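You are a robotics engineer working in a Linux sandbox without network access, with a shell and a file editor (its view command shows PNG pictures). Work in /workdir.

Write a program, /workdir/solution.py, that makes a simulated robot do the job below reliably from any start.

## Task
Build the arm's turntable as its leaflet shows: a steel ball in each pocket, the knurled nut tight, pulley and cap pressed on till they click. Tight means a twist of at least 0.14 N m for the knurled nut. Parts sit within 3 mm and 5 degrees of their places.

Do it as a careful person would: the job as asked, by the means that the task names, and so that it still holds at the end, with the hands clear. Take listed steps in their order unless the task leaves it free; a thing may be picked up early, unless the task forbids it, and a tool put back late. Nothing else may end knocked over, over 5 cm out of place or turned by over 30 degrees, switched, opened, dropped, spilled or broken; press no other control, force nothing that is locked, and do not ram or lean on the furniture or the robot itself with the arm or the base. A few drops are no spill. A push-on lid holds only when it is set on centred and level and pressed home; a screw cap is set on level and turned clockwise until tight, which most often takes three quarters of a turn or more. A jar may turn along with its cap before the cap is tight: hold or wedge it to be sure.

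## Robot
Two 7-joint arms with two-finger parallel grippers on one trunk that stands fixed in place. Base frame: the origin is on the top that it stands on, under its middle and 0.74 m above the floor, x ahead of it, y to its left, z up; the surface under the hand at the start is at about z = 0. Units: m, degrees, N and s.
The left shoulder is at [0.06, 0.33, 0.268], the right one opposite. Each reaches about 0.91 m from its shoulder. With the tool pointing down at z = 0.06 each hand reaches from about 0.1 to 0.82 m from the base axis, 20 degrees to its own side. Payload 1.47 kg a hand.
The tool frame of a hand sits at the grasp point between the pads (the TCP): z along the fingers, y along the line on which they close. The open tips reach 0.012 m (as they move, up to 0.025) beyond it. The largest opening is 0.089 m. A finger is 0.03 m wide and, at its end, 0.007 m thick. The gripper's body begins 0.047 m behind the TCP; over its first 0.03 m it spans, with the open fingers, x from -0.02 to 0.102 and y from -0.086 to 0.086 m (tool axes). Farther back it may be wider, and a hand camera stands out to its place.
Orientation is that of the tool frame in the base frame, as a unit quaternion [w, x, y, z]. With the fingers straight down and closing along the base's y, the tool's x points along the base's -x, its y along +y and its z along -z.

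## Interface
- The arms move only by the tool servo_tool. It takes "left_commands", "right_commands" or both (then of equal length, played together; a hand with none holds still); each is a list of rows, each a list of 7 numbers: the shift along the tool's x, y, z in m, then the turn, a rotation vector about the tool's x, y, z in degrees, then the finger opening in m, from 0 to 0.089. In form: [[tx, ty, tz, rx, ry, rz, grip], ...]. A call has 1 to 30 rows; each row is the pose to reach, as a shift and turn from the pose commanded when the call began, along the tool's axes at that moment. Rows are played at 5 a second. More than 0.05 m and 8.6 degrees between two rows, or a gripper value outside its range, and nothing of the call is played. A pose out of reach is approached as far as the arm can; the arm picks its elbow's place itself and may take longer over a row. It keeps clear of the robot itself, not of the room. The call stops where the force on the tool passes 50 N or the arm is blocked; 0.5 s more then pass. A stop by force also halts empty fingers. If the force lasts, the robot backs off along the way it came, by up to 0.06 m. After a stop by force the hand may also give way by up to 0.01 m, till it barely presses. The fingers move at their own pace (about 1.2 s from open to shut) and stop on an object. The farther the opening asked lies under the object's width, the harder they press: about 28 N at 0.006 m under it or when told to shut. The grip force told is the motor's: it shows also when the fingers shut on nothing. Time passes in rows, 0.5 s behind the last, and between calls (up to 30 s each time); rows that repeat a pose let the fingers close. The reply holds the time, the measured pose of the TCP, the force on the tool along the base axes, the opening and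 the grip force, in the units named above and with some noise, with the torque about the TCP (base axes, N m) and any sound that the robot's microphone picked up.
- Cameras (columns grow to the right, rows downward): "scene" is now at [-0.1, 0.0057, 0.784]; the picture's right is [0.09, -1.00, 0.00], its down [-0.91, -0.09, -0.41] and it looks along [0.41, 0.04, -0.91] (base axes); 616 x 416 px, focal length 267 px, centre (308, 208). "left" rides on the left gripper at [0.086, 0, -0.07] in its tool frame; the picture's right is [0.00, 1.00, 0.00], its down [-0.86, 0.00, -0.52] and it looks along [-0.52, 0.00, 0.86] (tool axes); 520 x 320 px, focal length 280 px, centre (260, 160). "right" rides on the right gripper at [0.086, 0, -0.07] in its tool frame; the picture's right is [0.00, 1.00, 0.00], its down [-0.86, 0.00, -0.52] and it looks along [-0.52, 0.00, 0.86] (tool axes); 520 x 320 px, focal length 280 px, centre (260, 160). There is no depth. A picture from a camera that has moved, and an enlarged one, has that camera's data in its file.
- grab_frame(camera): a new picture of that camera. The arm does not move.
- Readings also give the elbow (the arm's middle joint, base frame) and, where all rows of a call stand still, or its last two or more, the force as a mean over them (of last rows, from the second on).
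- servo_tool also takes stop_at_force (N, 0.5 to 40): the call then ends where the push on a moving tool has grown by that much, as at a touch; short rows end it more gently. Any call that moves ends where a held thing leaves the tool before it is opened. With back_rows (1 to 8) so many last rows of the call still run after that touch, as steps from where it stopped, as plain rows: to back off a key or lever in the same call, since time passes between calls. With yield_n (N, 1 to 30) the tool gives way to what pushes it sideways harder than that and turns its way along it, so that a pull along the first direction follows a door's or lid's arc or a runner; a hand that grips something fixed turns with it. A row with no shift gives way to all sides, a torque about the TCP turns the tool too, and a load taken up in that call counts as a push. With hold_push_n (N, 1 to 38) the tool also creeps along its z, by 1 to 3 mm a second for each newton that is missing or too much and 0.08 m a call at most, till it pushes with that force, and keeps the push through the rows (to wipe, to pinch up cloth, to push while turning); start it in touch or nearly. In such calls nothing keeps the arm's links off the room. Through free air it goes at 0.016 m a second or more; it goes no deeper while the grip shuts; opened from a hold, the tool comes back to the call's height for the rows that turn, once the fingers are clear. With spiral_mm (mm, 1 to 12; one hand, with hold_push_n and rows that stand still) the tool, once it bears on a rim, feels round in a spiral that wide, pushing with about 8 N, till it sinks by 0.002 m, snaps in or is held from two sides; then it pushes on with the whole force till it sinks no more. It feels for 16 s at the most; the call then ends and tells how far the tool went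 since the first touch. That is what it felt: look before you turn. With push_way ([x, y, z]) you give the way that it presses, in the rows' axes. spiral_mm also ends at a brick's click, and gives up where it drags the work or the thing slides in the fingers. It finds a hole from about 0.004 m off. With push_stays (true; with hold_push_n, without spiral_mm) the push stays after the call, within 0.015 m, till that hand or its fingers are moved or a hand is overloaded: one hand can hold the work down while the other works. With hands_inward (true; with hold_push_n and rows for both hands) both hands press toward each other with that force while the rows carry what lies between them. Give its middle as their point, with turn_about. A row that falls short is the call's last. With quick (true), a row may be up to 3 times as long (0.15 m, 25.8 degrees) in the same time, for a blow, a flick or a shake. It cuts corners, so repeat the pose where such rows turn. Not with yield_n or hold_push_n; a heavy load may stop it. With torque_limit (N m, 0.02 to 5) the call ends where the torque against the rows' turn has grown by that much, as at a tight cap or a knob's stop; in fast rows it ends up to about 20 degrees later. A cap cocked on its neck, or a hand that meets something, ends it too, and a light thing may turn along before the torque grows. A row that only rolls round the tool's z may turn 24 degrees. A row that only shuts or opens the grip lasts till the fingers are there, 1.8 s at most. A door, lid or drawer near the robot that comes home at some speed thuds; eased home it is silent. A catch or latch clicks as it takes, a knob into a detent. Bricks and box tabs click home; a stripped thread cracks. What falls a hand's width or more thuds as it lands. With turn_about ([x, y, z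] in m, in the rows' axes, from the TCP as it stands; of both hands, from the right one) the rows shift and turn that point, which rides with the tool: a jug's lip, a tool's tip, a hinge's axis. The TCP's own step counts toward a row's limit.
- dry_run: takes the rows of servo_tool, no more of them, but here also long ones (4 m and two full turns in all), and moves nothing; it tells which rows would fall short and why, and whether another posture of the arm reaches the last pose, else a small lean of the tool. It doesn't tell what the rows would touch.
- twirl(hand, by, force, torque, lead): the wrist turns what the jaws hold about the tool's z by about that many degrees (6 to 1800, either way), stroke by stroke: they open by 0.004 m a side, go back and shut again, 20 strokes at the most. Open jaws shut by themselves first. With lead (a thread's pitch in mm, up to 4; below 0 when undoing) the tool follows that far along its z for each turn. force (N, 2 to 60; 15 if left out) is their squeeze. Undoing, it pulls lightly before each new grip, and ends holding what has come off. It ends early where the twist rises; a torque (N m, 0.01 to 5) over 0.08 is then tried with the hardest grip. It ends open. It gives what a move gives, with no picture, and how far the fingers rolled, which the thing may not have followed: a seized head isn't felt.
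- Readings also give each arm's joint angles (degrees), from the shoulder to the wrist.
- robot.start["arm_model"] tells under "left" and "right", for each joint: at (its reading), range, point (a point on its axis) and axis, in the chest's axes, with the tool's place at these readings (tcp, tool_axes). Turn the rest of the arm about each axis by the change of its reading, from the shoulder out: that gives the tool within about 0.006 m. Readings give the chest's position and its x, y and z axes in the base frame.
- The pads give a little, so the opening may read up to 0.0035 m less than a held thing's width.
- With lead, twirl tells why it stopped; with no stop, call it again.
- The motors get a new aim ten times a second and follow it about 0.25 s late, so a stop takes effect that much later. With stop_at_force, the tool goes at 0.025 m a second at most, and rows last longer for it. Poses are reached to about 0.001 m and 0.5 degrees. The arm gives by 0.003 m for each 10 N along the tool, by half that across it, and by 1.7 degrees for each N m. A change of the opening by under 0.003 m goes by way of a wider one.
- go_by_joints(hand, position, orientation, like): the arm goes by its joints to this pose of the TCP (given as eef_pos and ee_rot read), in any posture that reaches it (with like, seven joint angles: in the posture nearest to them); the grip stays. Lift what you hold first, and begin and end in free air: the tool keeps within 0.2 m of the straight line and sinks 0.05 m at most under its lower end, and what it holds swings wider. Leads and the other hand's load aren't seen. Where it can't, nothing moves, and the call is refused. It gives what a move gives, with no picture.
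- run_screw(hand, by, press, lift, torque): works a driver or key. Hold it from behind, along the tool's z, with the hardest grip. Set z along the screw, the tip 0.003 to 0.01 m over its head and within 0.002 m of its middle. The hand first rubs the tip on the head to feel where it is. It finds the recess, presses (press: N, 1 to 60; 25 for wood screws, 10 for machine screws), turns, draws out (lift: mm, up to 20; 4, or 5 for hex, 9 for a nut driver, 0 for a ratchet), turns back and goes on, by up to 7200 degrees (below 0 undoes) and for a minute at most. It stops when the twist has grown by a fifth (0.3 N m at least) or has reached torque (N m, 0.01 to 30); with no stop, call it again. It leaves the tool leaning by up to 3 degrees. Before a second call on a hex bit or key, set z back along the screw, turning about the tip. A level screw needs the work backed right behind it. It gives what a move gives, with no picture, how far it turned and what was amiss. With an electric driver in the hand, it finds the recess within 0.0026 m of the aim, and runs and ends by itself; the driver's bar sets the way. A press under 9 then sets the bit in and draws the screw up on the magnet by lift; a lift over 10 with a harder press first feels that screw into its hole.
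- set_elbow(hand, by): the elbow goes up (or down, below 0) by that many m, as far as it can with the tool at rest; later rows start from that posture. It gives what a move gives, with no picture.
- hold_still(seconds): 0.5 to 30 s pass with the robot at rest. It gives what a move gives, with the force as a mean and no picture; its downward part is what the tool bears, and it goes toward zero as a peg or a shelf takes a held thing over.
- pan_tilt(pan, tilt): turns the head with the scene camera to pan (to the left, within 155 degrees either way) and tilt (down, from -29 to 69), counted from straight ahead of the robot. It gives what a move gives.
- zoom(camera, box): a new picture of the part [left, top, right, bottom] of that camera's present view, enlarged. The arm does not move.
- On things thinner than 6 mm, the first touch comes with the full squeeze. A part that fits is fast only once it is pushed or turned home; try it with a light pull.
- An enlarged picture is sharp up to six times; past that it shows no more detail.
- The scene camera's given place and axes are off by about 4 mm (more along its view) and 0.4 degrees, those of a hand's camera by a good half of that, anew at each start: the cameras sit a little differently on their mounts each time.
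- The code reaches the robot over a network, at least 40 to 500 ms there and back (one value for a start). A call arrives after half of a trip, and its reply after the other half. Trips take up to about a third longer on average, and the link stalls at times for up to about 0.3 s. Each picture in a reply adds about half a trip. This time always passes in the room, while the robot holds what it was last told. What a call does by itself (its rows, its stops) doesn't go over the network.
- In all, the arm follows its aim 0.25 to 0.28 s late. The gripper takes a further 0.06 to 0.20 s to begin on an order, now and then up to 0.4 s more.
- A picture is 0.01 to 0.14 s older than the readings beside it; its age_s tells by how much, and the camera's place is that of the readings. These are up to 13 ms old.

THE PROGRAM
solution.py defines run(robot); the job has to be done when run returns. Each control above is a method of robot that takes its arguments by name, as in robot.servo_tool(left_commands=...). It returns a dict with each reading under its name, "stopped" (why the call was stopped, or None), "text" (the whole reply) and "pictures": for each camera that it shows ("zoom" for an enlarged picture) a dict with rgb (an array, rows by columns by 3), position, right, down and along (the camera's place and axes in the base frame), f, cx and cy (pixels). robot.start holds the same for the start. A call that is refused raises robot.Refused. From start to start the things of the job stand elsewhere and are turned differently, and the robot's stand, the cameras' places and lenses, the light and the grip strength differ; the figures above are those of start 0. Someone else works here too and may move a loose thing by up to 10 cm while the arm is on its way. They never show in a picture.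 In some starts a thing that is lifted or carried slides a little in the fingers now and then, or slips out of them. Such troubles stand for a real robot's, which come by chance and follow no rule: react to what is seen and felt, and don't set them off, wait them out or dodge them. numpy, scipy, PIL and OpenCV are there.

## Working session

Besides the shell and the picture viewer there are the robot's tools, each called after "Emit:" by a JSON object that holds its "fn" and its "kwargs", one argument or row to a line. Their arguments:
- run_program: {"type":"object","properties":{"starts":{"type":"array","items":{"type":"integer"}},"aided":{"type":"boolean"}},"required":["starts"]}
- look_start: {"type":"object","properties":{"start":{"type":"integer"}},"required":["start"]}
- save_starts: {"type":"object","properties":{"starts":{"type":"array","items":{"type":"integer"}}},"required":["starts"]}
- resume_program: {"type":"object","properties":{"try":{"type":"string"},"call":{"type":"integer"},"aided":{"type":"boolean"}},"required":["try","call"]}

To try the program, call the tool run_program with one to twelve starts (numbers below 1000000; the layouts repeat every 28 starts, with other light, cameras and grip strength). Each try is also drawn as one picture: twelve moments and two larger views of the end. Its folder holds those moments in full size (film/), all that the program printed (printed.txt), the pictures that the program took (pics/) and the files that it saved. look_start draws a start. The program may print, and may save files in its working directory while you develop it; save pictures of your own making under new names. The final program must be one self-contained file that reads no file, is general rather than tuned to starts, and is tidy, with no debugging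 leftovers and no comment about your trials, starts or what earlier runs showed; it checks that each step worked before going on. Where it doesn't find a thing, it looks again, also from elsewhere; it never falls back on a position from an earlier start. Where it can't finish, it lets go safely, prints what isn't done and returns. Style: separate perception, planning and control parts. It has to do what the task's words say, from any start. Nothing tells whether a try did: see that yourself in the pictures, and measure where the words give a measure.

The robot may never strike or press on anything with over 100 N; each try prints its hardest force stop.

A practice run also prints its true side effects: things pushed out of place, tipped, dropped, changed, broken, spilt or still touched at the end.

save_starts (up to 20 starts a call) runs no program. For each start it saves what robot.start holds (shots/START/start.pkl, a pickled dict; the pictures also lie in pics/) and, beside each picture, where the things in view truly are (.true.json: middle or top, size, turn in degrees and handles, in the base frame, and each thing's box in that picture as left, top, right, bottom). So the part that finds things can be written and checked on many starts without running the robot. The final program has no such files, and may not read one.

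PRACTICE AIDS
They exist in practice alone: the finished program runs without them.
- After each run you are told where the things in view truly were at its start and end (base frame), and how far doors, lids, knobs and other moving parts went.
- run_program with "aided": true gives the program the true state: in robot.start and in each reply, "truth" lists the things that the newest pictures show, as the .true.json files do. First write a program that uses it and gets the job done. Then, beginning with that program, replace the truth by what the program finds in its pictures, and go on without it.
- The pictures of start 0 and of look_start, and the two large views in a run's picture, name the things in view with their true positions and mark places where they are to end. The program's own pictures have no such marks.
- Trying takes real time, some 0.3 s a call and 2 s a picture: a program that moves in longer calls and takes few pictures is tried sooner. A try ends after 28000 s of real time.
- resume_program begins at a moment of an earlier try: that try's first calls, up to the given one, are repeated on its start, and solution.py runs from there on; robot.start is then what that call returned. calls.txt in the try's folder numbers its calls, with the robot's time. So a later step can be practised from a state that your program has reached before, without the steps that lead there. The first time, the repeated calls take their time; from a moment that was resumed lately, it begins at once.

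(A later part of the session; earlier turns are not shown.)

```bash
cd /workdir; cat src/30_perception.py
```

```text
# ---------------------------------------------------------------- perception

GREY_FROM_WOOD = np.array([-0.10, 0.19])   # step in (log R/G, log B/G) from the table's wood to neutral grey
HUES = {'red': (-27, 16, 0.25), 'orange': (-55, -28, 0.38), 'yellow': (-90, -58, 0.38),
        'blue': (110, 155, 0.38), 'green': (185, 235, 0.18)}   # range of hue, least strength


def log_colour(rgb):
    return np.log(rgb.astype(np.float32) + 6)


def chroma(logs):
    return logs[..., ::2] - logs[..., 1:2]


def commonest_chroma(rgb):
    """The tint of the table, in a picture that is mostly of the table."""
    logs = log_colour(cv2.blur(rgb, (5, 5))[::3, ::3]).reshape(-1, 3)
    tints = chroma(logs)
    tints = tints[(logs[:, 1] > np.log(70)) & (tints[:, 0] - tints[:, 1] > 0.36)]
    centre = np.median(tints, 0)
    for width in (0.15, 0.08, 0.04, 0.04):
        centre = np.average(tints, 0, 1e-9 + np.exp(-0.5 * (norm(tints - centre) / width) ** 2))
    return centre


def colour_maps(rgb, wood):
    """For each colour name, how far each pixel is of that colour (0 to 1); under 'light', its log brightness."""
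    logs = log_colour(cv2.GaussianBlur(rgb, (0, 0), 0.7))
    tint = chroma(logs) - (wood + GREY_FROM_WOOD).astype(np.float32)
    strength, hue = norm(tint), np.degrees(np.arctan2(tint[..., 1], tint[..., 0]))
    greyness = 1 + tint @ GREY_FROM_WOOD / (GREY_FROM_WOOD @ GREY_FROM_WOOD)
    maps = {}
    for name, (low, high, least) in HUES.items():
        beside = abs((hue - (low + high) / 2 + 180) % 360 - 180) - (high - low) / 2
        maps[name] = ramp(beside, 4, -4) * ramp(strength, least, 1.45 * least)
    woody = ramp(norm(tint + GREY_FROM_WOOD), 0.15, 0.1)
    lit = logs[..., 1][woody > 0.9]
    maps['light'] = logs[..., 1] - (np.percentile(lit, 60) if lit.size > 0.05 * woody.size else np.log(150))
    maps['dark'] = ramp(maps['light'], -0.55, -0.8) * ramp(strength, 0.4, 0.28)
    maps['pale'] = ramp(maps['light'], -0.75, -0.5) * ramp(greyness, 0.42, 0.66) * ramp(strength, 0.24, 0.16)
    maps['wood'] = woody * ramp(maps['light'], -1.1, -0.8)
    maps['table'] = np.maximum(maps['wood'], maps['green'])
    return {name: values.astype(np.float32) for name, values in maps.items()}


class View:
    """A picture, the pose that it was taken from, and the pixels that the robot does not hide."""

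    def __init__(self, picture, wood):
        self.rgb = np.ascontiguousarray(picture['rgb'], np.uint8)
        self.focal, self.centre = picture['f'], np.array([picture['cx'], picture['cy']]) - 0.5
        axes = np.array([picture['right'], picture['down'], picture['along']]).T
        self.told = self.pose = Pose(np.array(picture['position']), from_rotvec(to_rotvec(axes)))
        self.clear = np.ones(self.rgb.shape[:2], np.float32)
        self.logs = cv2.GaussianBlur(log_colour(self.rgb), (0, 0), 0.8)
        self.colours = colour_maps(self.rgb, wood)

    def project(self, points, pose=None):
        local = (pose or self.pose).local(points)
        return self.centre + self.focal * local[..., :2] / np.maximum(local[..., 2:], 1e-3)

    def pixel_size(self, point):
        return self.pose.local(point)[2] / self.focal

    def without(self, solids):
        """This view with convex solids masked out, each given by its corner points."""
        view = copy(self)
        view.clear = self.clear.copy()
        for corners in solids:
            ahead = corners[self.pose.local(corners)[:, 2] > 0.01]
            if len(ahead):
                cv2.fillConvexPoly(view.clear, cv2.convexHull(self.project(ahead).astype(np.int32)), 0.0)
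        return view

    @staticmethod
    def sample(image, pixels):
        """Values of an image at pixels (rows, columns, 2); 0 outside it."""
        return cv2.remap(image, pixels.astype(np.float32), None, cv2.INTER_LINEAR)

    def sees(self, points):
        return self.sample(self.clear, self.project(np.reshape(points, (1, -1, 3))))[0] > 0.99

    def colour_map(self, colour):
        return 1 - self.colours[colour[4:]] if colour.startswith('not ') else self.colours[colour]

    def mean(self, colour, points):
        """The mean of a colour map over those of the points that show."""
        pixels = self.project(np.reshape(points, (1, -1, 3)))
        clear = self.sample(self.clear, pixels)
        return float(np.sum(self.sample(self.colour_map(colour), pixels) * clear) / max(clear.sum(), 1))


class Overhead:
    """A square grid over the table on which a view is seen as from straight above."""

    def __init__(self, view, centre, half):
        self.view = view
        self.step = max(0.001, 0.8 * view.pixel_size(centre), half / 250)
        ticks = np.arange(-half, half, self.step)
        self.points = np.stack(np.meshgrid(centre[0] + ticks, centre[1] + ticks, [centre[2]], indexing='ij'), -1)[:, :, 0]
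        self.pixels = {}

    def image(self, source, height):
        if height not in self.pixels:
            self.pixels[height] = self.view.project(self.points + height * UP)
        return self.view.sample(source, self.pixels[height])

    def ring_mean(self, colour, ring):
        """The mean of a colour map over a ring round each grid point, and the share of the ring that shows."""
        inner, outer, height = mm(*ring)
        reach = int(outer / self.step) + 1
        radii = np.hypot(*np.mgrid[-reach:reach + 1, -reach:reach + 1])
        kernel = ramp(radii - inner / self.step, -0.5, 0.5) * ramp(outer / self.step - radii, -0.5, 0.5)
        kernel = (kernel / kernel.sum()).astype(np.float32)
        total, seen = (cv2.filter2D(self.image(image, height), -1, kernel, borderType=cv2.BORDER_CONSTANT)
                       for image in (self.view.colour_map(colour) * self.view.clear, self.view.clear))
        return total / np.maximum(seen, 0.05), seen

    def likeness(self, part):
        """How much each grid point looks like the foot of a part (0 to 1)."""
        score = 1.0
        for colour, ring in part.patches:
            mean, shown = self.ring_mean(colour, ring)
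            plenty = ramp(mean, 0.55, 0.9) if colour.startswith('not ') else ramp(mean, 0.35, 0.75)
            score = score * (0.8 * plenty + 0.2 * np.clip(mean, 0, 1)) * ramp(shown, 0.4, 0.85 - 4 * part.radius)
        if part.contrast:
            lighter, darker, by = part.contrast
            excess = self.ring_mean('light', lighter)[0] - self.ring_mean('light', darker)[0] - by
            score = score * (0.9 * ramp(excess, -0.12, 0.05) + 0.1 * ramp(excess, 0, 0.6))
        return score.astype(np.float32)


@dataclass(eq=False)
class Thing:
    """A part found lying somewhere."""
    part: Part
    foot: np.ndarray
    score: float
    failed_yaws: list = field(default_factory=list)
    failed_arms: list = field(default_factory=list)


def detect(view, centre, half, parts, least=0.55):
    """The parts that a view shows standing in a square round centre, at its height."""
    overhead, peaks, things = Overhead(view, centre, half + max(part.radius for part in parts) + 0.01), [], []
    for part in parts:
        score = overhead.likeness(part)
        smooth = cv2.GaussianBlur(score, (0, 0), max(0.6, 0.001 / overhead.step))
        highest = ndimage.maximum_filter(smooth, 2 * int(part.radius / overhead.step) + 1)
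        peaks += [Thing(part, overhead.points[i, j].copy(), float(score[i, j]))
                  for i, j in np.argwhere((smooth >= highest) & (score > least))]
    for peak in sorted(peaks, key=lambda thing: -thing.score - 10 * thing.part.radius):
        if all(apart(peak.foot, other.foot) > 0.75 * (peak.part.radius + other.part.radius)
               or (peak.part is TRAY_RING) != (other.part is TRAY_RING) for other in things):
            things.append(peak)
    return [thing for thing in things if np.all(abs(thing.foot - centre) <= half)]


def on_tray(view, thing):
    return view.mean('green', thing.foot + circle(thing.part.radius + 0.006, TRAY_TOP, round_angles(24))) > 0.5


def seen_higher(eye, thing, height):
    """The foot that a thing has if it looks the same from a camera, but stands at another height."""
    sight = eye - thing.foot - thing.part.height * (0.5 if thing.part is BALL else 0.8) * UP
    return thing.foot + (height - thing.foot[2]) * sight / sight[2]


def resting_height(part, measured):
    """The likeliest height of a part's foot: only the washer lies anyhow on the tray's rings."""
    if measured < TRAY_TOP / 2:
        return 0.0
    return measured if part is WASHER or measured > 2 * TRAY_TOP else TRAY_TOP


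class Outline:
    """The edges of a part at a guessed pose, and how sharp the picture is across each of their points."""

    def __init__(self, view, part, pose, reach):
        eye = pose.local(view.pose.position)
        if part is BALL:
            pose = self.facing(pose.place([0, 0, part.radius]), view.pose.position, part.radius)
        angles = round_angles(96)
        rings = [(radius, np.where(circle(1, 0, angles) @ eye > radius, near, far)) for radius, far, near in part.edges]
        self.points, beside = (pose.place(np.concatenate([circle(radius, z, angles + step) for radius, z in rings]))
                               for step in (0, 1e-3))
        self.pixels = view.project(self.points)
        self.across = unit(view.project(beside) - self.pixels)[:, ::-1] * [1, -1]
        self.pixel = view.pixel_size(pose.position)
        self.offsets = np.arange(-int(2.4 * reach / self.pixel) - 12, int(2.4 * reach / self.pixel) + 13) / 2
        lines = self.pixels[:, None] + self.across[:, None] * self.offsets[:, None]
        self.shown = ndimage.minimum_filter1d(view.sample(view.clear, lines), 9, axis=1) > 0.99
        profile = 0.5 * view.sample(view.colours[part.hue], lines)[..., None] if part.hue else view.sample(view.logs, lines)
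        self.change = 2 * norm(ndimage.gaussian_filter1d(profile, 1.5, axis=1, order=1))

    @staticmethod
    def facing(centre, eye, radius):
        """The pose in which a ball's equator is its outline."""
        sight = unit(eye - centre)
        side = unit(np.cross([1.0, 0.0, 0.0], sight))
        return Pose(centre - radius * sight, np.stack([np.cross(side, sight), side, sight], 1))

    def sharpness(self):
        """Edge strength (0 to 1) along each line across the outline, less that of the surroundings."""
        strength = self.change / (self.change + 0.04)
        narrow, wide = (ndimage.gaussian_filter1d(strength, max(2 * width / self.pixel, least), axis=1)
                        for width, least in ((0.0002, 0.7), (0.001, 6)))
        return (narrow - wide) * self.shown

    def strongest(self):
        """The points that show a clear edge nearby: their places, the edges' pixels, and the ways across."""
        change = self.change * self.shown * np.exp(-0.5 * (self.offsets / 3) ** 2)
        rows, best = np.arange(len(change)), change[:, 1:-1].argmax(1) + 1
        before, peak, after = (self.change[rows, best + k] for k in (-1, 0, 1))
        offset = self.offsets[best] + np.clip((before - after) / (2 * (before - 2 * peak + after) - 1e-9), -1, 1) / 2
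        clear = self.shown[rows, best] & (change[rows, best] > 0.5 * np.median(peak))
        return self.points[clear], (self.pixels + self.across * offset[:, None])[clear], self.across[clear]


def fit(view, part, pose, reach):
    """Slide a part's outline sideways onto the picture's edges: the best pose, and how well it agrees (0 to about 1)."""
    def gains(points, across, ways):
        return np.stack([dot(view.project(points + 1e-4 * way) - view.project(points), across) / 1e-4 for way in ways])

    for span in (reach, max(reach / 6, 0.0004)):
        outline = Outline(view, part, pose, max(span, 0.002))
        ticks = np.linspace(-span, span, 31)
        shifts = np.stack(np.meshgrid(ticks, ticks), -1).reshape(-1, 2)
        columns = 2 * (shifts @ gains(outline.points, outline.across, pose.axes.T[:2]) - outline.offsets[0])
        rows = np.broadcast_to(np.arange(len(outline.points)), columns.shape)
        scores = view.sample(outline.sharpness().astype(np.float32), np.stack([columns, rows], -1)).sum(1)
        pose = pose.shifted(pose.axes[:, :2] @ shifts[scores.argmax()])
    shown = outline.shown[:, len(outline.offsets) // 2]
    support = float(4 * scores.max() / max(shown.sum(), 0.4 * len(shown)))
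    if part.hue and support > 0.3:
        points, pixels, across = Outline(view, part, pose, 0.001).strongest()
        outward = unit(pose.local(points) * [1, 1, 0]) @ pose.axes.T
        slopes, misses = gains(points, across, [*pose.axes.T[:2], outward]) / 1000, dot(pixels - view.project(points), across)
        shift_mm = least_squares(lambda x: np.append(x @ slopes - misses, x), np.zeros(3), loss='soft_l1', f_scale=0.5).x
        pose = pose.shifted(pose.axes[:, :2] @ shift_mm[:2] / 1000)
    return pose, support


def triangulate(part, sightings, guess):
    """The foot of a part from (camera position, fitted foot) pairs, held weakly to a guessed height."""
    lift = 0.5 * part.height * UP
    matrix, vector = 1e-3 * np.outer(UP, UP), 1e-3 * (guess[2] + lift[2]) * UP
    for eye, foot in sightings:
        sight = unit(foot + lift - eye)
        square = np.eye(3) - np.outer(sight, sight)
        matrix, vector = matrix + square, vector + square @ eye
    return np.linalg.solve(matrix, vector) - lift


def calibrate(views, feet):
    """From views of the base's white ring: the camera's error on its mount, the base's foot, and the misfit in pixels."""
    edges = [Outline(view, BASE, Pose(foot), 0.001).strongest() for view, foot in zip(views, feet)]

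    def misfits(x):
        error = Pose(x[:3], from_rotvec(x[3:6]))
        return np.concatenate([dot(view.project(points - foot + x[6:], view.told @ error) - pixels, across)
                               for view, foot, (points, pixels, across) in zip(views, feet, edges)])

    def with_priors(x):
        return np.concatenate([misfits(x), x[:3] / 0.003, x[3:6] / 0.006, x[8:] / 0.003])

    start = np.concatenate([np.zeros(6), np.mean(feet, 0)])
    x = least_squares(with_priors, least_squares(with_priors, start, x_scale=1e-3).x,
                      loss='soft_l1', f_scale=0.5, x_scale=1e-3).x
    return Pose(x[:3], from_rotvec(x[3:6])), x[6:], float(np.median(abs(misfits(x))))


def pocket_angles(view, foot, earlier=None):
    """The directions of the cage's pockets; with earlier ones given, in their order."""
    angles = round_angles(180)
    pixels = view.project(foot + circle(np.linspace(0.045, 0.059, 8)[:, None], 0.0215, angles))
    clear, gap = view.sample(view.clear, pixels), view.sample(view.colour_map('not orange'), pixels)
    wave = np.sum(clear * (gap - np.average(gap, weights=clear + 1e-9)) * np.exp(1j * POCKETS * angles))
    first = 0.0 if earlier is None else earlier[0]
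    return first + np.angle(wave * np.exp(-1j * POCKETS * first)) / POCKETS + round_angles(POCKETS)


def holds_ball(view, pocket):
    """Whether a pocket shows a ball, which is lighter than the cage round it; None where it is hidden."""
    middle = pocket + BALL.radius * UP
    facing = Outline.facing(middle, view.pose.position, BALL.radius)
    face = facing.place(circle(np.array([[0.002], [0.0045], [0.007]]), BALL.radius, round_angles(16)))
    if view.sees(face).mean() < 0.8:
        return None
    cage = view.mean('light', pocket + circle(0.0135, CAGE.body[0, 1], round_angles(24)))
    return view.mean('light', face) > cage + 0.15 and view.mean('not orange', face) > 0.5


def backdrop_front(view, rows):
    """For each y, the x at which a leaflet stands; else a limit for the wall, or a near one where that is hidden."""
    xs = np.arange(0.44, 0.85, 0.004)
    pixels = view.project(np.stack(np.meshgrid(xs, rows, [0.0]), -1)[:, :, 0])
    hidden = view.sample(view.clear, pixels) < 0.5
    paper, covered, blue = (view.sample(view.colour_map(colour), pixels) for colour in ('pale', 'not wood', 'blue'))

    def beyond(values, count):
        return ndimage.uniform_filter1d(values, count, axis=1, origin=-(count // 2), mode='nearest')

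    begins = (paper > 0.5) & (beyond(np.maximum(covered, hidden), 24) > 0.85) & (beyond(blue, 6) < 0.4) & ~hidden
    feet = xs[begins.argmax(1)][begins[:, xs < 0.62].any(1)]
    wall = 0.18 + (np.median(feet) if len(feet) else 0.5)
    begins |= (hidden & (xs > wall - 0.15)) | (xs > wall)
    return ndimage.median_filter(ndimage.grey_opening(xs[begins.argmax(1)], 3), 7)
```

```bash
cd /workdir; cat src/40_planning.py src/50_control.py
```

```text
# ---------------------------------------------------------------- planning

CAMERA_MOUNT = Pose(np.array([0.0857, 0.0, -0.0695]),
                    Rotation.from_euler('YZ', [-31.13, 90], degrees=True).as_matrix())
WIDEST = 0.089
FINGER_CORNER = 0.014
HOVER = 0.11
YAWS = np.arange(0, 360, 15)
BACKDROP_ROWS = np.arange(-1.2, 1.2, 0.02)
BACKDROP_LEAN = np.radians(30)
ROBOT_CYLINDERS = np.array([   # x, y, radius, top: the mast and the arms' columns
    (0.0, 0.0, 0.05, 0.06), (0.05, 0.0, 0.032, 0.11), (-0.01, 0.0, 0.035, 0.25), (-0.045, 0.0, 0.04, 0.5),
    (-0.085, 0.0, 0.045, 0.85), (0.06, 0.33, 0.07, 0.03), (0.06, -0.33, 0.07, 0.03),
    (0.06, 0.33, 0.06, 0.34), (0.06, -0.33, 0.06, 0.34)])
MAST_CYLINDERS = ROBOT_CYLINDERS[:5]


class Kinematics:
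    """Forward and closed-form inverse kinematics of one arm; angles in radians."""

    def __init__(self, model, chest):
        self.axes = unit(model['axis'])
        self.points = np.array(model['point']) + chest
        self.low, self.high = np.radians(model['range']).T
        turns, shifts = self.links(-np.radians(model['at']))
        self.axes = turned(turns, self.axes)
        self.points = turned(turns, self.points) + shifts
        told = Pose(np.array(model['tcp']) + chest, from_rotvec(to_rotvec(np.array(model['tool_axes']).T)))
        self.tool = Pose(shifts[6], turns[6]) @ told
        self.shoulder = self.points[1]

    def links(self, q):
        """Turn (..., 7, 3, 3) and shift (..., 7, 3) of each link from its zero place."""
        turn, shift, turns, shifts = np.eye(3), np.zeros(3), [], []
        for i in range(7):
            joint = rotation(self.axes[i], q[..., i])
            shift = shift + turned(turn, self.points[i] - joint @ self.points[i])
            turn = turn @ joint
            turns.append(turn)
            shifts.append(shift)
        return np.stack(turns, -3), np.stack(shifts, -2)

    def forward(self, q):
        turns, shifts = self.links(q)
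        return Pose(shifts[6], turns[6]) @ self.tool

    def joints(self, q):
        """The places (..., 4, 3) of the shoulder, the elbow and the two wrist joints."""
        turns, shifts = self.links(q)
        return (turned(turns, self.points) + shifts)[..., [1, 3, 4, 6], :]

    def inverse(self, pose):
        """All postures (n, 7) that reach a pose, sampled along the last joint."""
        a, shoulder, elbow, wrist = self.axes, self.shoulder, self.points[3], self.points[4]
        q7 = np.tile(np.arange(self.low[6], self.high[6], np.radians(3)), 4)
        swing_side = np.repeat([1, -1, 1, -1], len(q7) // 4)
        lift_side = np.repeat([1, 1, -1, -1], len(q7) // 4)
        hand = pose @ self.tool.inverse()
        link6 = hand.axes @ rotation(a[6], -q7)
        reach = hand.place(self.points[6]) + link6 @ (wrist - self.points[6]) - shoulder
        upper, fore = shoulder - elbow, wrist - elbow
        bend = (upper @ upper + fore @ fore - dot(reach, reach)) / (2 * norm(upper) * norm(fore))
        q4 = angle_about(a[3], fore, upper) % (2 * np.pi) - np.arccos(np.clip(bend, -1, 1))
        joint4 = rotation(a[3], q4)
        line, straight = unit(reach), unit(joint4 @ fore - upper)
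        pivot = unit(np.cross(straight, line))
        aim = rotation(pivot, angle_about(pivot, straight, line))
        axis5, axis6 = turned(aim, joint4 @ a[4]), link6 @ a[5]
        fixed = dot(line, axis5) * dot(line, axis6)
        cosine, sine = dot(axis5, axis6) - fixed, dot(np.cross(line, axis5), axis6)
        lean = -fixed / np.maximum(np.hypot(cosine, sine), 1e-9)
        link3 = rotation(line, np.arctan2(sine, cosine) + swing_side * np.arccos(np.clip(lean, -1, 1))) @ aim
        axis2 = unit(np.cross(a[0], link3 @ a[2])) * lift_side[:, None]
        q1 = angle_about(a[0], a[1], axis2)
        q2 = angle_about(axis2, rotation(a[0], q1) @ a[2], link3 @ a[2])
        q3 = angle_about(link3 @ a[2], axis2, link3 @ a[1])
        link4 = link3 @ joint4
        q5 = angle_about(link4 @ a[4], link4 @ a[5], axis6)
        q6 = angle_about(axis6, link4 @ a[4], link6 @ a[4])
        q = np.stack([q1, q2, q3, q4, q5, q6, q7], -1)
        return q[(abs(bend) < 1) & (abs(lean) < 1) & np.all((q > self.low) & (q < self.high), -1)]

    def posture(self, pose, near):
        """The easiest posture for a pose, with the elbow up and the wrist not flipped, and its cost; inf if none."""
        q = self.inverse(pose)
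        q = q[(abs(q[:, 2]) < 1.9) & (abs(q[:, 4]) < 1.9) & (q[:, 5] > 0.05)]
        if not len(q):
            return None, np.inf
        joints = self.joints(q)
        swing = dot(joints[:, 1] - self.shoulder, unit(np.cross(UP, joints[:, 3] - self.shoulder)))
        cost = 0.3 * (q[:, 2] ** 2 + q[:, 4] ** 2) + 20 * swing ** 2 + 0.25 * abs(q - near).max(1)
        cost += np.sum(ramp(np.minimum(q - self.low, self.high - q), 0.3, 0.0) ** 2, 1) * 3
        links = joints[:, :-1] + np.linspace(0, 1, 6)[:, None, None, None] * np.diff(joints, axis=1)
        cost += 3 * ramp(q[:, 3], 0.7, 0.2) + 8 * ramp(cylinder_gap(links, MAST_CYLINDERS).min((0, 2)), 0.1, 0.045)
        return q[cost.argmin()], float(cost.min())

    def resting(self, place, near):
        """The posture that has the hand upright at a place, with its last joint in the middle of its range."""
        return self.posture(Pose(place, hand_axes(self.bearing(place) + 180)), near)[0]

    def bearing(self, point):
        """The direction from the shoulder to a point, in degrees."""
        return np.degrees(np.arctan2(*(point - self.shoulder)[1::-1]))


def fingertip(opening):
    """How far the fingertips, which swing on their links, reach beyond the TCP."""
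    return np.sqrt(0.055 ** 2 - (opening / 2 - 0.009035) ** 2) - 0.02974


def hand_boxes(opening):
    """The gripper as (corner, opposite corner, spacing of test points, comfortable gap), in the tool frame."""
    y, z = opening / 2, fingertip(opening)
    finger = [((-0.015, y, z - 0.012), (0.015, y + 0.007, z), 0.004, 0.004),
              ((-0.016, y, z - 0.04), (0.016, y + 0.007, z - 0.012), 0.009, 0.006),
              ((-0.009, y + 0.007, z - 0.04), (0.009, y + 0.014, z - 0.006), 0.008, 0.004),
              ((-0.012, y + 0.002, z - 0.045), (0.012, y + 0.028, z - 0.032), 0.012, 0.008),
              ((-0.012, y + 0.002, z - 0.065), (0.012, y + 0.05, z - 0.045), 0.012, 0.012)]
    return [(np.multiply(low, (1, side, 1)), np.multiply(high, (1, side, 1)), spacing, gap)
            for side in (1, -1) for low, high, spacing, gap in finger] + [
        (np.array([-0.02, -0.086, -0.077]), np.array([0.102, 0.086, -0.047]), 0.016, 0.015),
        (np.array([-0.04, -0.04, -0.25]), np.array([0.04, 0.04, -0.1]), 0.04, 0.03)]


def hand_points(opening):
    """Test points on the gripper, each with the gap that is comfortable for it."""
    rows = []
    for low, high, spacing, gap in hand_boxes(opening):
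        ticks = (np.linspace(a, b, int(np.ceil(abs(b - a) / spacing)) + 1) for a, b in zip(low, high))
        rows += [(*point, gap) for point in product(*ticks)]
    return np.array(rows)


def part_solids(part, pose, margin=0.001):
    """The corner points of each cylinder of a part."""
    return [pose.place(circle(radius + margin, np.array([[0], [top + margin]]), round_angles(20)).reshape(-1, 3))
            for radius, top in part.body]


def part_cylinders(part, foot):
    return [(foot[0], foot[1], radius, foot[2] + top) for radius, top in part.body]


def cylinder_gap(points, cylinders):
    """Distance from each point to the nearest of upright cylinders (x, y, radius, top); below 0 inside one."""
    beside = np.hypot(points[..., :1] - cylinders[:, 0], points[..., 1:2] - cylinders[:, 1]) - cylinders[:, 2]
    above = points[..., 2:] - cylinders[:, 3]
    return np.where((beside > 0) & (above > 0), np.hypot(beside, above), np.maximum(beside, above)).min(-1)


@dataclass
class Obstacles:
    """Upright cylinders, the table, and the backdrop that leans back from a line on the table."""
    cylinders: np.ndarray
    front: np.ndarray

    def crowding(self, pose, points):
        """0 where the test points have room at a pose, 1 where one touches, more where it is inside something."""
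        places, comfort = pose.place(points[:, :3]), points[:, 3]
        near = self.cylinders[apart(self.cylinders, pose.position) < self.cylinders[:, 2] + 0.2]
        gaps = places[:, 2] + 0.002
        if len(near):
            gaps = np.minimum(gaps, cylinder_gap(places, near))
        front = np.interp(places[:, 1], BACKDROP_ROWS, ndimage.minimum_filter1d(self.front, 3))
        behind = (front - places[:, 0]) * np.cos(BACKDROP_LEAN) + places[:, 2] * np.sin(BACKDROP_LEAN)
        behind = np.minimum(behind, self.front.max() - places[:, 0])
        return max(0.0, np.max(1 - gaps / comfort), np.max(1 - behind / np.maximum(2 * comfort, 0.015)))


@dataclass(frozen=True, eq=False)
class Grip:
    """How a part sits in a hand: the hand's pitch with the part upright, and the part's middle in the tool frame."""
    part: Part
    pitch: float
    middle: np.ndarray

    def hand(self, foot, yaw):
        """The pose of the hand that has the part's foot at a place."""
        axes = hand_axes(yaw, self.pitch)
        return Pose(foot + self.part.height / 2 * UP - axes @ self.middle, axes)

    def held(self, hand):
        """The pose of the part in a hand."""
        axes = hand.axes @ hand_axes(0, self.pitch).T
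        return Pose(hand.place(self.middle) - self.part.height / 2 * axes[:, 2], axes)

    def seen_at(self, foot, hand):
        """This grip with the part where it was seen to be."""
        return replace(self, middle=hand.local(foot + self.part.height / 2 * self.held(hand).axes[:, 2]))

    def points(self):
        """Test points on the hand and on the underside of what it holds."""
        rim = circle(self.part.radius * np.array([[0.3], [0.65], [1]]), 0, round_angles(24)).reshape(-1, 3)
        rim = self.held(Pose(np.zeros(3))).place(rim)
        return np.vstack([hand_points(self.part.width), np.column_stack([rim, np.full(len(rim), 0.012)])])


def grips(part):
    """Ways to grip a part, with their costs: upright, off centre, or pitched with a corner of the fingers."""
    ways = [(0, 0.0, 0.0), (0, 0.008, 0.5), (0, -0.008, 0.5)]
    corner = 0.011 if part is WASHER else 0.008
    ways += [(pitch, np.sign(pitch) * corner, cost) for pitch, cost in ((12, 0.9), (-12, 0.9), (21, 1.4), (-21, 1.4), (30, 2.2))]
    for pitch, along, cost in ways:
        if part is NUT and (pitch or along):
            cost += 2.0
        lowest = abs(np.sin(np.radians(pitch))) * (FINGER_CORNER - abs(along)) + max(part.tips - 0.002, 0)
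        up = hand_axes(0, pitch)[2]
        crossing = np.array([along, 0.0, fingertip(part.width)])
        yield Grip(part, pitch, crossing + (part.height / 2 - max(part.tips, lowest)) * up), cost


def approach_opening(part):
    return part.width + (0.006 if part is WASHER else 0.01)


@dataclass
class Choice:
    """A pose of a hand that is on offer, and what the planner found out about it."""
    pose: Pose
    cost: float
    yaw: float = 0.0
    grip: Grip = None
    crowding: float = None
    posture: np.ndarray = None


def ranked(kinematics, joints, choices, points, obstacles, backed=0.0):
    """The choices in reach, best first by room and posture. With backed, the posture is for a pose that far back."""
    queue = sorted((choice.cost, number, choice) for number, choice in enumerate(choices))
    while queue:
        _, number, choice = heappop(queue)
        if choice.posture is not None:
            yield choice
            continue
        if choice.crowding is None:
            choice.crowding = obstacles.crowding(choice.pose, points)
            choice.cost += 3 * choice.crowding ** 2 + 6 * (choice.crowding > 1)
        else:
            choice.posture, effort = kinematics.posture(choice.pose, joints)
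            if backed and effort < np.inf:
                choice.posture, effort_behind = kinematics.posture(choice.pose.backed(backed), joints)
                effort = max(effort, effort_behind)
            choice.cost += effort
        if choice.cost < 30:
            heappush(queue, (choice.cost, number, choice))


def degrees_apart(a, b, period=360):
    return abs((a - b + period / 2) % period - period / 2)


def grasp_choices(thing):
    for (grip, cost), yaw in product(grips(thing.part), YAWS):
        failures = sum(degrees_apart(yaw, failed, 180) < 25 for failed in thing.failed_yaws)
        yield Choice(grip.hand(thing.foot, yaw), cost + 3 * failures, yaw, grip)


def placing_choices(grip, foot):
    """Poses that set a held part down; a ball can be turned any way."""
    for pitch, yaw in product((0, 12, 24) if grip.part is BALL else (grip.pitch,), YAWS):
        way = replace(grip, pitch=pitch)
        yield Choice(way.hand(foot, yaw), pitch / 15, yaw, way)


def viewing_choices(target, distance, wished_yaw=None, wished_pitch=0):
    """Poses from which the camera sees a target clear of the fingers."""
    sight = np.array([-np.sin(np.radians(20)), 0.0, np.cos(np.radians(20))])
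    for pitch, yaw in product((-15, 0, 15), YAWS):
        axes = hand_axes(yaw, pitch)
        cost = abs(pitch - wished_pitch) / 15 + (0 if wished_yaw is None else degrees_apart(yaw, wished_yaw) / 25)
        yield Choice(Pose(target - axes @ (CAMERA_MOUNT.position + distance * sight), axes), cost, yaw)


def joint_route(kinematics, start, goal, points, obstacles, depth=3):
    """Postures to go through, so that straight moves of the joints neither stray, sink far, nor hit anything."""
    poses = [kinematics.forward(start + share * (goal - start)) for share in np.linspace(0, 1, 21)]
    crowding = [obstacles.crowding(pose, points) for pose in poses]
    places = np.array([pose.position for pose in poses])
    sinking = min(places[0, 2], places[-1, 2]) - places[:, 2].min()
    via = None
    if depth and (max(crowding) > max(0.05, crowding[0], crowding[-1]) or sinking > 0.025):
        into_the_open = [np.clip(0.36 - places[10, 0], -0.08, 0.08), 0, max(0.06, sinking + 0.05)]
        via, _ = kinematics.posture(poses[10].shifted(into_the_open), (start + goal) / 2)
    if via is None and depth and norm(places - np.linspace(places[0], places[-1], 21)).max() > 0.15:
        via = (start + goal) / 2
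    if via is None:
        return [goal]
    return (joint_route(kinematics, start, via, points, obstacles, depth - 1)
            + joint_route(kinematics, via, goal, points, obstacles, depth - 1))


def carrying_routes(kinematics, start, goal, points, obstacles):
    """Clear routes of poses, as low as may be, that turn the wrist the way its joint allows."""
    (yaw, pitch), (goal_yaw, goal_pitch) = yaw_and_pitch(start.axes), yaw_and_pitch(goal.axes)
    bearing, goal_bearing = kinematics.bearing(start.position), kinematics.bearing(goal.position)
    turn = (goal_yaw - goal_bearing) % 360 - (yaw - bearing) % 360 + goal_bearing - bearing
    if degrees_apart(yaw, goal_yaw) < 20:
< truncated lines 300-316 >
..., heights)] + [goal]


class Bench:
    """What is known of the table: the loose parts, the backdrop, and the turntable with what is on it."""

    def __init__(self, middle):
        self.turntable, self.mounted = middle, []
        self.pockets, self.filled = None, np.zeros(POCKETS, bool)
        self.things, self.leads = [], []
        self.front = np.full(len(BACKDROP_ROWS), 0.65)
        self.looks = []

    def seat(self, part):
        return self.turntable + part.seat * UP

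    def pocket(self, index):
        return self.turntable + circle(POCKET_CIRCLE, BALL.seat, self.pockets[index])

    def landmark(self):
        """The large part by which the turntable is best seen."""
        return next((part for part in (PLATTER, CAGE) if part in self.mounted), BASE)

    def assembled(self):
        balls = [Thing(BALL, self.pocket(index), 1.0) for index in np.flatnonzero(self.filled)]
        return [Thing(part, self.seat(part), 1.0) for part in self.mounted if part is not BALL] + balls

    def obstacles(self, but=None, turntable=True):
        things = [thing for thing in self.things if thing is not but] + (self.assembled() if turntable else [])
        cylinders = [cylinder for thing in things for cylinder in part_cylinders(thing.part, thing.foot)]
        return Obstacles(np.array([*ROBOT_CYLINDERS, *cylinders]), self.front)

    def fixed_solids(self):
        """The corner points of what hides loose parts: the turntable, the mast and the columns."""
        solids = [solid for thing in self.assembled() for solid in part_solids(thing.part, Pose(thing.foot), 0.003)]
        return solids + [[x, y, 0] + circle(radius, np.array([[0], [min(top, 0.3)]]), round_angles(16)).reshape(-1, 3)
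                         for x, y, radius, top in ROBOT_CYLINDERS]

    def note(self, view, centre, half, close):
        """Take in the loose parts that a view shows. A close view also overrules what was seen before."""
        view = view.without(self.fixed_solids())
        parts = [part for part in ORDER if part not in self.mounted] + [TRAY_RING]
        found = detect(view, at_height(centre, 0), half, parts)
        for thing in found:
            if thing.part is not TRAY_RING and on_tray(view, thing):
                thing.foot = seen_higher(view.pose.position, thing, TRAY_TOP)
        unmatched = list(self.things)
        for thing in found:
            same = [old for old in unmatched if apart(old.foot, thing.foot) < thing.part.radius + 0.005
                    and (old.part is thing.part or not (close or TRAY_RING in (old.part, thing.part)))]
            if not same:
                self.things.append(thing)
                continue
            old = min(same, key=lambda old: apart(old.foot, thing.foot))
            unmatched.remove(old)
            if close:
                old.foot, old.score = thing.foot, thing.score
        for old in unmatched if close else []:
            rim = old.foot + circle(old.part.radius + 0.008, 0, round_angles(12))
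            if np.all(abs(old.foot - centre)[:2] < half - 0.005) and view.sees(rim).mean() > 0.7:
                self.things.remove(old)
        self.looks.append((view.sees(self.cells()) & np.all(abs(self.cells() - centre)[:, :2] < half, 1)) * (1 + close))

    def lose(self, thing):
        """Strike off a thing that is not where it was thought to be, and remember to look round there."""
        if thing in self.things:
            self.things.remove(thing)
        self.leads.append(at_height(thing.foot, 0))

    def candidates(self, part):
        """The things of a kind, the likeliest and least troublesome first."""
        def doubt(thing):
            return 4 * ramp(thing.score, 0.9, 0.5) + apart(thing.foot, self.turntable) + 0.5 * len(thing.failed_arms)
        return sorted((thing for thing in self.things if thing.part is part), key=doubt)

    def cells(self, spacing=0.05):
        """A grid over the work area."""
        return np.array([(x, self.turntable[1] + y, 0.0)
                         for x, y in product(np.arange(0.05, 0.61, spacing), np.arange(-0.45, 0.46, spacing))])

    def least_seen(self):
        """The middle of the patch of the work area that has been looked at least."""
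        cells = self.cells()
        unseen = 0.3 ** sum(self.looks, np.zeros(len(cells))) * (cylinder_gap(cells, ROBOT_CYLINDERS) > 0.01)
        unseen *= (apart(cells, self.turntable) > 0.08) * (cells[:, 0] < np.interp(cells[:, 1], BACKDROP_ROWS, self.front))
        unseen *= ramp(apart(cells, self.turntable), 0.7, 0.3)
        return cells[np.argmax((apart(cells[:, None], cells) < 0.13) @ unseen)]

    def free_spots(self, view, part):
        """The places where a view shows bare table for a part and the fingers."""
        cylinders = self.obstacles().cylinders
        patch = circle((part.radius + 0.012) * np.array([[0.3], [0.65], [1]]), 0, round_angles(20)).reshape(-1, 3)
        return [spot for spot in self.cells(0.025) if cylinder_gap(spot, cylinders) > part.radius + 0.025
                and view.sees(spot + patch).all() and view.mean('wood', spot + patch) > 0.93]


# ---------------------------------------------------------------- control

class Mishap(Exception):
    """A step did not come off, and may be tried again."""


class Stuck(Exception):
    """The job cannot be finished."""


def zoom_box(camera, pose, target, radius):
    """The part of a camera's picture that shows a ball of that radius round a target."""
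    size = np.array(camera['rgb'].shape[1::-1])
    local = pose.local(target)
    middle = np.array([camera['cx'], camera['cy']]) + camera['f'] * local[:2] / local[2]
    half = size * np.clip(camera['f'] * radius / local[2] / size[1], 0.085, 0.5)
    middle = np.clip(middle, half, size - half)
    return [int(round(edge)) for edge in (*(middle - half), *(middle + half))]


class Arm:
    """One arm with its gripper and camera. Its poses are in the frame that its camera has measured."""

    def __init__(self, robot, side):
        self.robot, self.side, self.readings = robot, side, robot.start
        self.kinematics = Kinematics(robot.start['arm_model'][side], np.array(robot.start['chest position']))
        self.lens = robot.start['pictures'][side]
        self.wood = None
        self.camera_error, self.frame_error, self.reading_error = Pose(np.zeros(3)), np.zeros(3), np.zeros(3)
        self.aim, self.grip_order = self.read_pose(), WIDEST
        self.holding, self.parked, self.sounds = None, False, ''

    def call(self, control, **arguments):
        self.readings = getattr(self.robot, control)(**arguments)
        self.sounds += str(self.readings.get('heard') or '')
        self.parked = False

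    def read(self, name):
        return np.array(self.readings[f'{self.side}_{name}'])

    def read_pose(self):
        w, x, y, z = self.read('ee_rot')
        return Pose(self.read('eef_pos'), Rotation.from_quat([x, y, z, w]).as_matrix())

    @property
    def pose(self):
        return self.read_pose().shifted(-self.reading_error)

    @property
    def joints(self):
        return np.radians(self.read('joint angles'))

    @property
    def opening(self):
        return float(self.read('opening'))

    def points(self):
        return self.holding.points() if self.holding else hand_points(self.opening)

    def rows(self, poses, step):
        """The commanded pose of each row of a move through poses."""
        aims = [self.aim]
        for pose in poses:
            last, goal = aims[-1], pose.shifted(self.reading_error)
            count = int(max(norm(goal.position - last.position) / step, last.turn_to(goal) / 8.3)) + 1
            aims += [last.toward(goal, k / count) for k in range(1, count + 1)]
        return aims[1:]

    def commands(self, aims):
        rows = [[*self.aim.local(aim.position), *np.degrees(to_rotvec(self.aim.axes.T @ aim.axes)), self.grip_order]
                for aim in aims]
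        return {f'{self.side}_commands': np.array(rows).tolist()}

    def reaches(self, poses):
        aims = self.rows(poses, 0.06)
        return 'fall short' not in self.robot.dry_run(**self.commands(aims[::-len(aims) // 30][::-1]))['text']

    def play(self, aims, **options):
        """Play rows, and keep track of the commanded pose that the next rows count from; tells if all went well."""
        for first in range(0, len(aims), 30):
            batch = aims[first:first + 30]
            self.call('servo_tool', **self.commands(batch), **options)
            reached = self.read_pose()
            arrived = norm(reached.position - batch[-1].position) < 0.004 and reached.turn_to(batch[-1]) < 3
            if self.readings['stopped'] or not arrived or 'hold_push_n' in options:
                self.aim = reached
                return False
            self.aim = batch[-1].toward(reached, 0.25)
        return True

    def move(self, *poses, step=0.035):
        """Move through free air."""
        for _ in range(2):
            aims = self.rows(poses, step)
            if self.play(aims + aims[-1:]):
                return
            if self.readings['stopped'] or norm(self.pose.position - poses[-1].position) > 0.02:
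                break
            poses = poses[-1:]
        raise Mishap(f"the {self.side} hand did not get there ({self.readings['stopped'] or 'out of reach'})")

    def feel_to(self, pose, force, step=0.004):
        """Move until a touch; tells whether there was one."""
        return not self.play(self.rows([pose], step), stop_at_force=force)

    def push_down(self, force, seconds=1.0, **options):
        way = self.aim.axes.T @ -UP
        self.play([self.aim] * int(5 * seconds), hold_push_n=force, push_way=way.tolist(), **options)

    def set_fingers(self, opening):
        self.grip_order = float(np.clip(opening, 0, WIDEST))
        self.call('servo_tool', **self.commands([self.aim]))

    def grips(self, part):
        return -0.0045 < self.opening - part.width < 0.003

    def go_by_joints(self, goal, obstacles):
        """Go to a posture; tells whether the robot found a way."""
        for posture in joint_route(self.kinematics, self.joints, goal, self.points(), obstacles):
            pose = self.kinematics.forward(posture)
            x, y, z, w = Rotation.from_matrix(pose.axes).as_quat().tolist()
            try:
                self.call('go_by_joints', hand=self.side, position=pose.position.tolist(), orientation=[w, x, y, z],
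                          like=np.degrees(posture).tolist())
            except self.robot.Refused:
                return False
            self.aim = self.read_pose() if self.readings['stopped'] else pose
            if self.readings['stopped']:
                raise Mishap(f"the {self.side} arm was stopped ({self.readings['stopped']})")
        return True

    def travel(self, posture, obstacles):
        """Go to a posture at a safe height: directly, or else by way of the open space before the shoulder."""
        if self.pose.position[2] < 0.125:
            self.move(Pose(at_height(self.pose.position, 0.135), self.pose.axes))
        if not self.go_by_joints(posture, obstacles):
            self.go_by_joints(self.kinematics.resting(self.kinematics.shoulder * [1, 0.6, 1] + [0.32, 0, 0.05], posture), obstacles)
            if not self.go_by_joints(posture, obstacles):
                raise Mishap(f'the {self.side} arm finds no way there')

    def carry(self, goals, obstacles):
        """Carry the held part to the first of some poses that it can be got to, low and straight if possible."""
        goals = [goal for goal in goals if obstacles.crowding(goal, self.points()) < 0.8]
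        for goal in goals:
            for route in carrying_routes(self.kinematics, self.pose, goal, self.points(), obstacles):
                if self.reaches(route):
                    self.move(*route, step=0.03)
                    return goal
        for goal in goals:
            posture, _ = self.kinematics.posture(goal.raised(0.07), self.joints)
            if posture is not None:
                self.travel(posture, obstacles)
                self.move(goal)
                return goal
        raise Mishap(f'the {self.side} hand cannot carry it there')

    def twirl(self, **options):
        self.call('twirl', hand=self.side, **options)
        self.aim, self.grip_order = self.read_pose(), min(self.opening, WIDEST)
        return self.readings['text']

    def best(self, choices, points, obstacles, backed=0.0):
        return next(ranked(self.kinematics, self.joints, choices, points, obstacles, backed), None)

    def look(self, target=None, radius=0.0):
        """A view from the hand, enlarged on a target if one is given, with the fingers masked out."""
        if target is None or self.wood is None:
            picture = self.robot.grab_frame(camera=self.side)['pictures'][self.side]
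            self.wood = commonest_chroma(picture['rgb']) if self.wood is None else self.wood
        if target is not None:
            box = zoom_box(self.lens, self.pose @ CAMERA_MOUNT, target, radius)
            picture = self.robot.zoom(camera=self.side, box=box)['pictures']['zoom']
        view = View(picture, self.wood)
        view.pose = (view.told @ self.camera_error).shifted(-self.frame_error)
        hand = (view.told @ CAMERA_MOUNT.inverse()).shifted(-self.frame_error)
        self.reading_error = self.read('eef_pos') - hand.position
        fingers = [hand.place(list(product(*zip(low, high)))) for low, high, *_ in hand_boxes(self.opening)[:-2]]
        return view.without(fingers)

    def held_solids(self):
        return part_solids(self.holding.part, self.holding.held(self.pose), 0.003) if self.holding else []

    def solids(self):
        """The corner points of the arm's links, its gripper and its load."""
        places = [at_height(self.kinematics.shoulder, 0), *self.kinematics.joints(self.joints), self.pose.position]
        cube = 0.055 * np.array(list(product((-1, 1), repeat=3)))
        return [np.vstack([a + cube, b + cube]) for a, b in zip(places, places[1:])] + self.held_solids()


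class Head:
    """The scene camera, which starts out aimed at the work."""

    def __init__(self, robot, arms):
        self.robot, self.arms, self.lens = robot, arms, robot.start['pictures']['scene']
        rows, columns = self.lens['rgb'].shape[:2]
        self.wood = commonest_chroma(self.lens['rgb'][rows // 4:3 * rows // 4, columns // 4:3 * columns // 4])
        self.pose, self.frame_error = View(self.lens, self.wood).pose, np.zeros(3)

    def aim(self):
        return self.pose.position - self.pose.axes[:, 2] * self.pose.position[2] / self.pose.axes[2, 2]

    def look(self, target, radius):
        box = zoom_box(self.lens, self.pose, target, radius)
        view = View(self.robot.zoom(camera='scene', box=box)['pictures']['zoom'], self.wood)
        view.pose = view.told.shifted(-self.frame_error)
        return view.without([solid for arm in self.arms for solid in arm.solids()])
```

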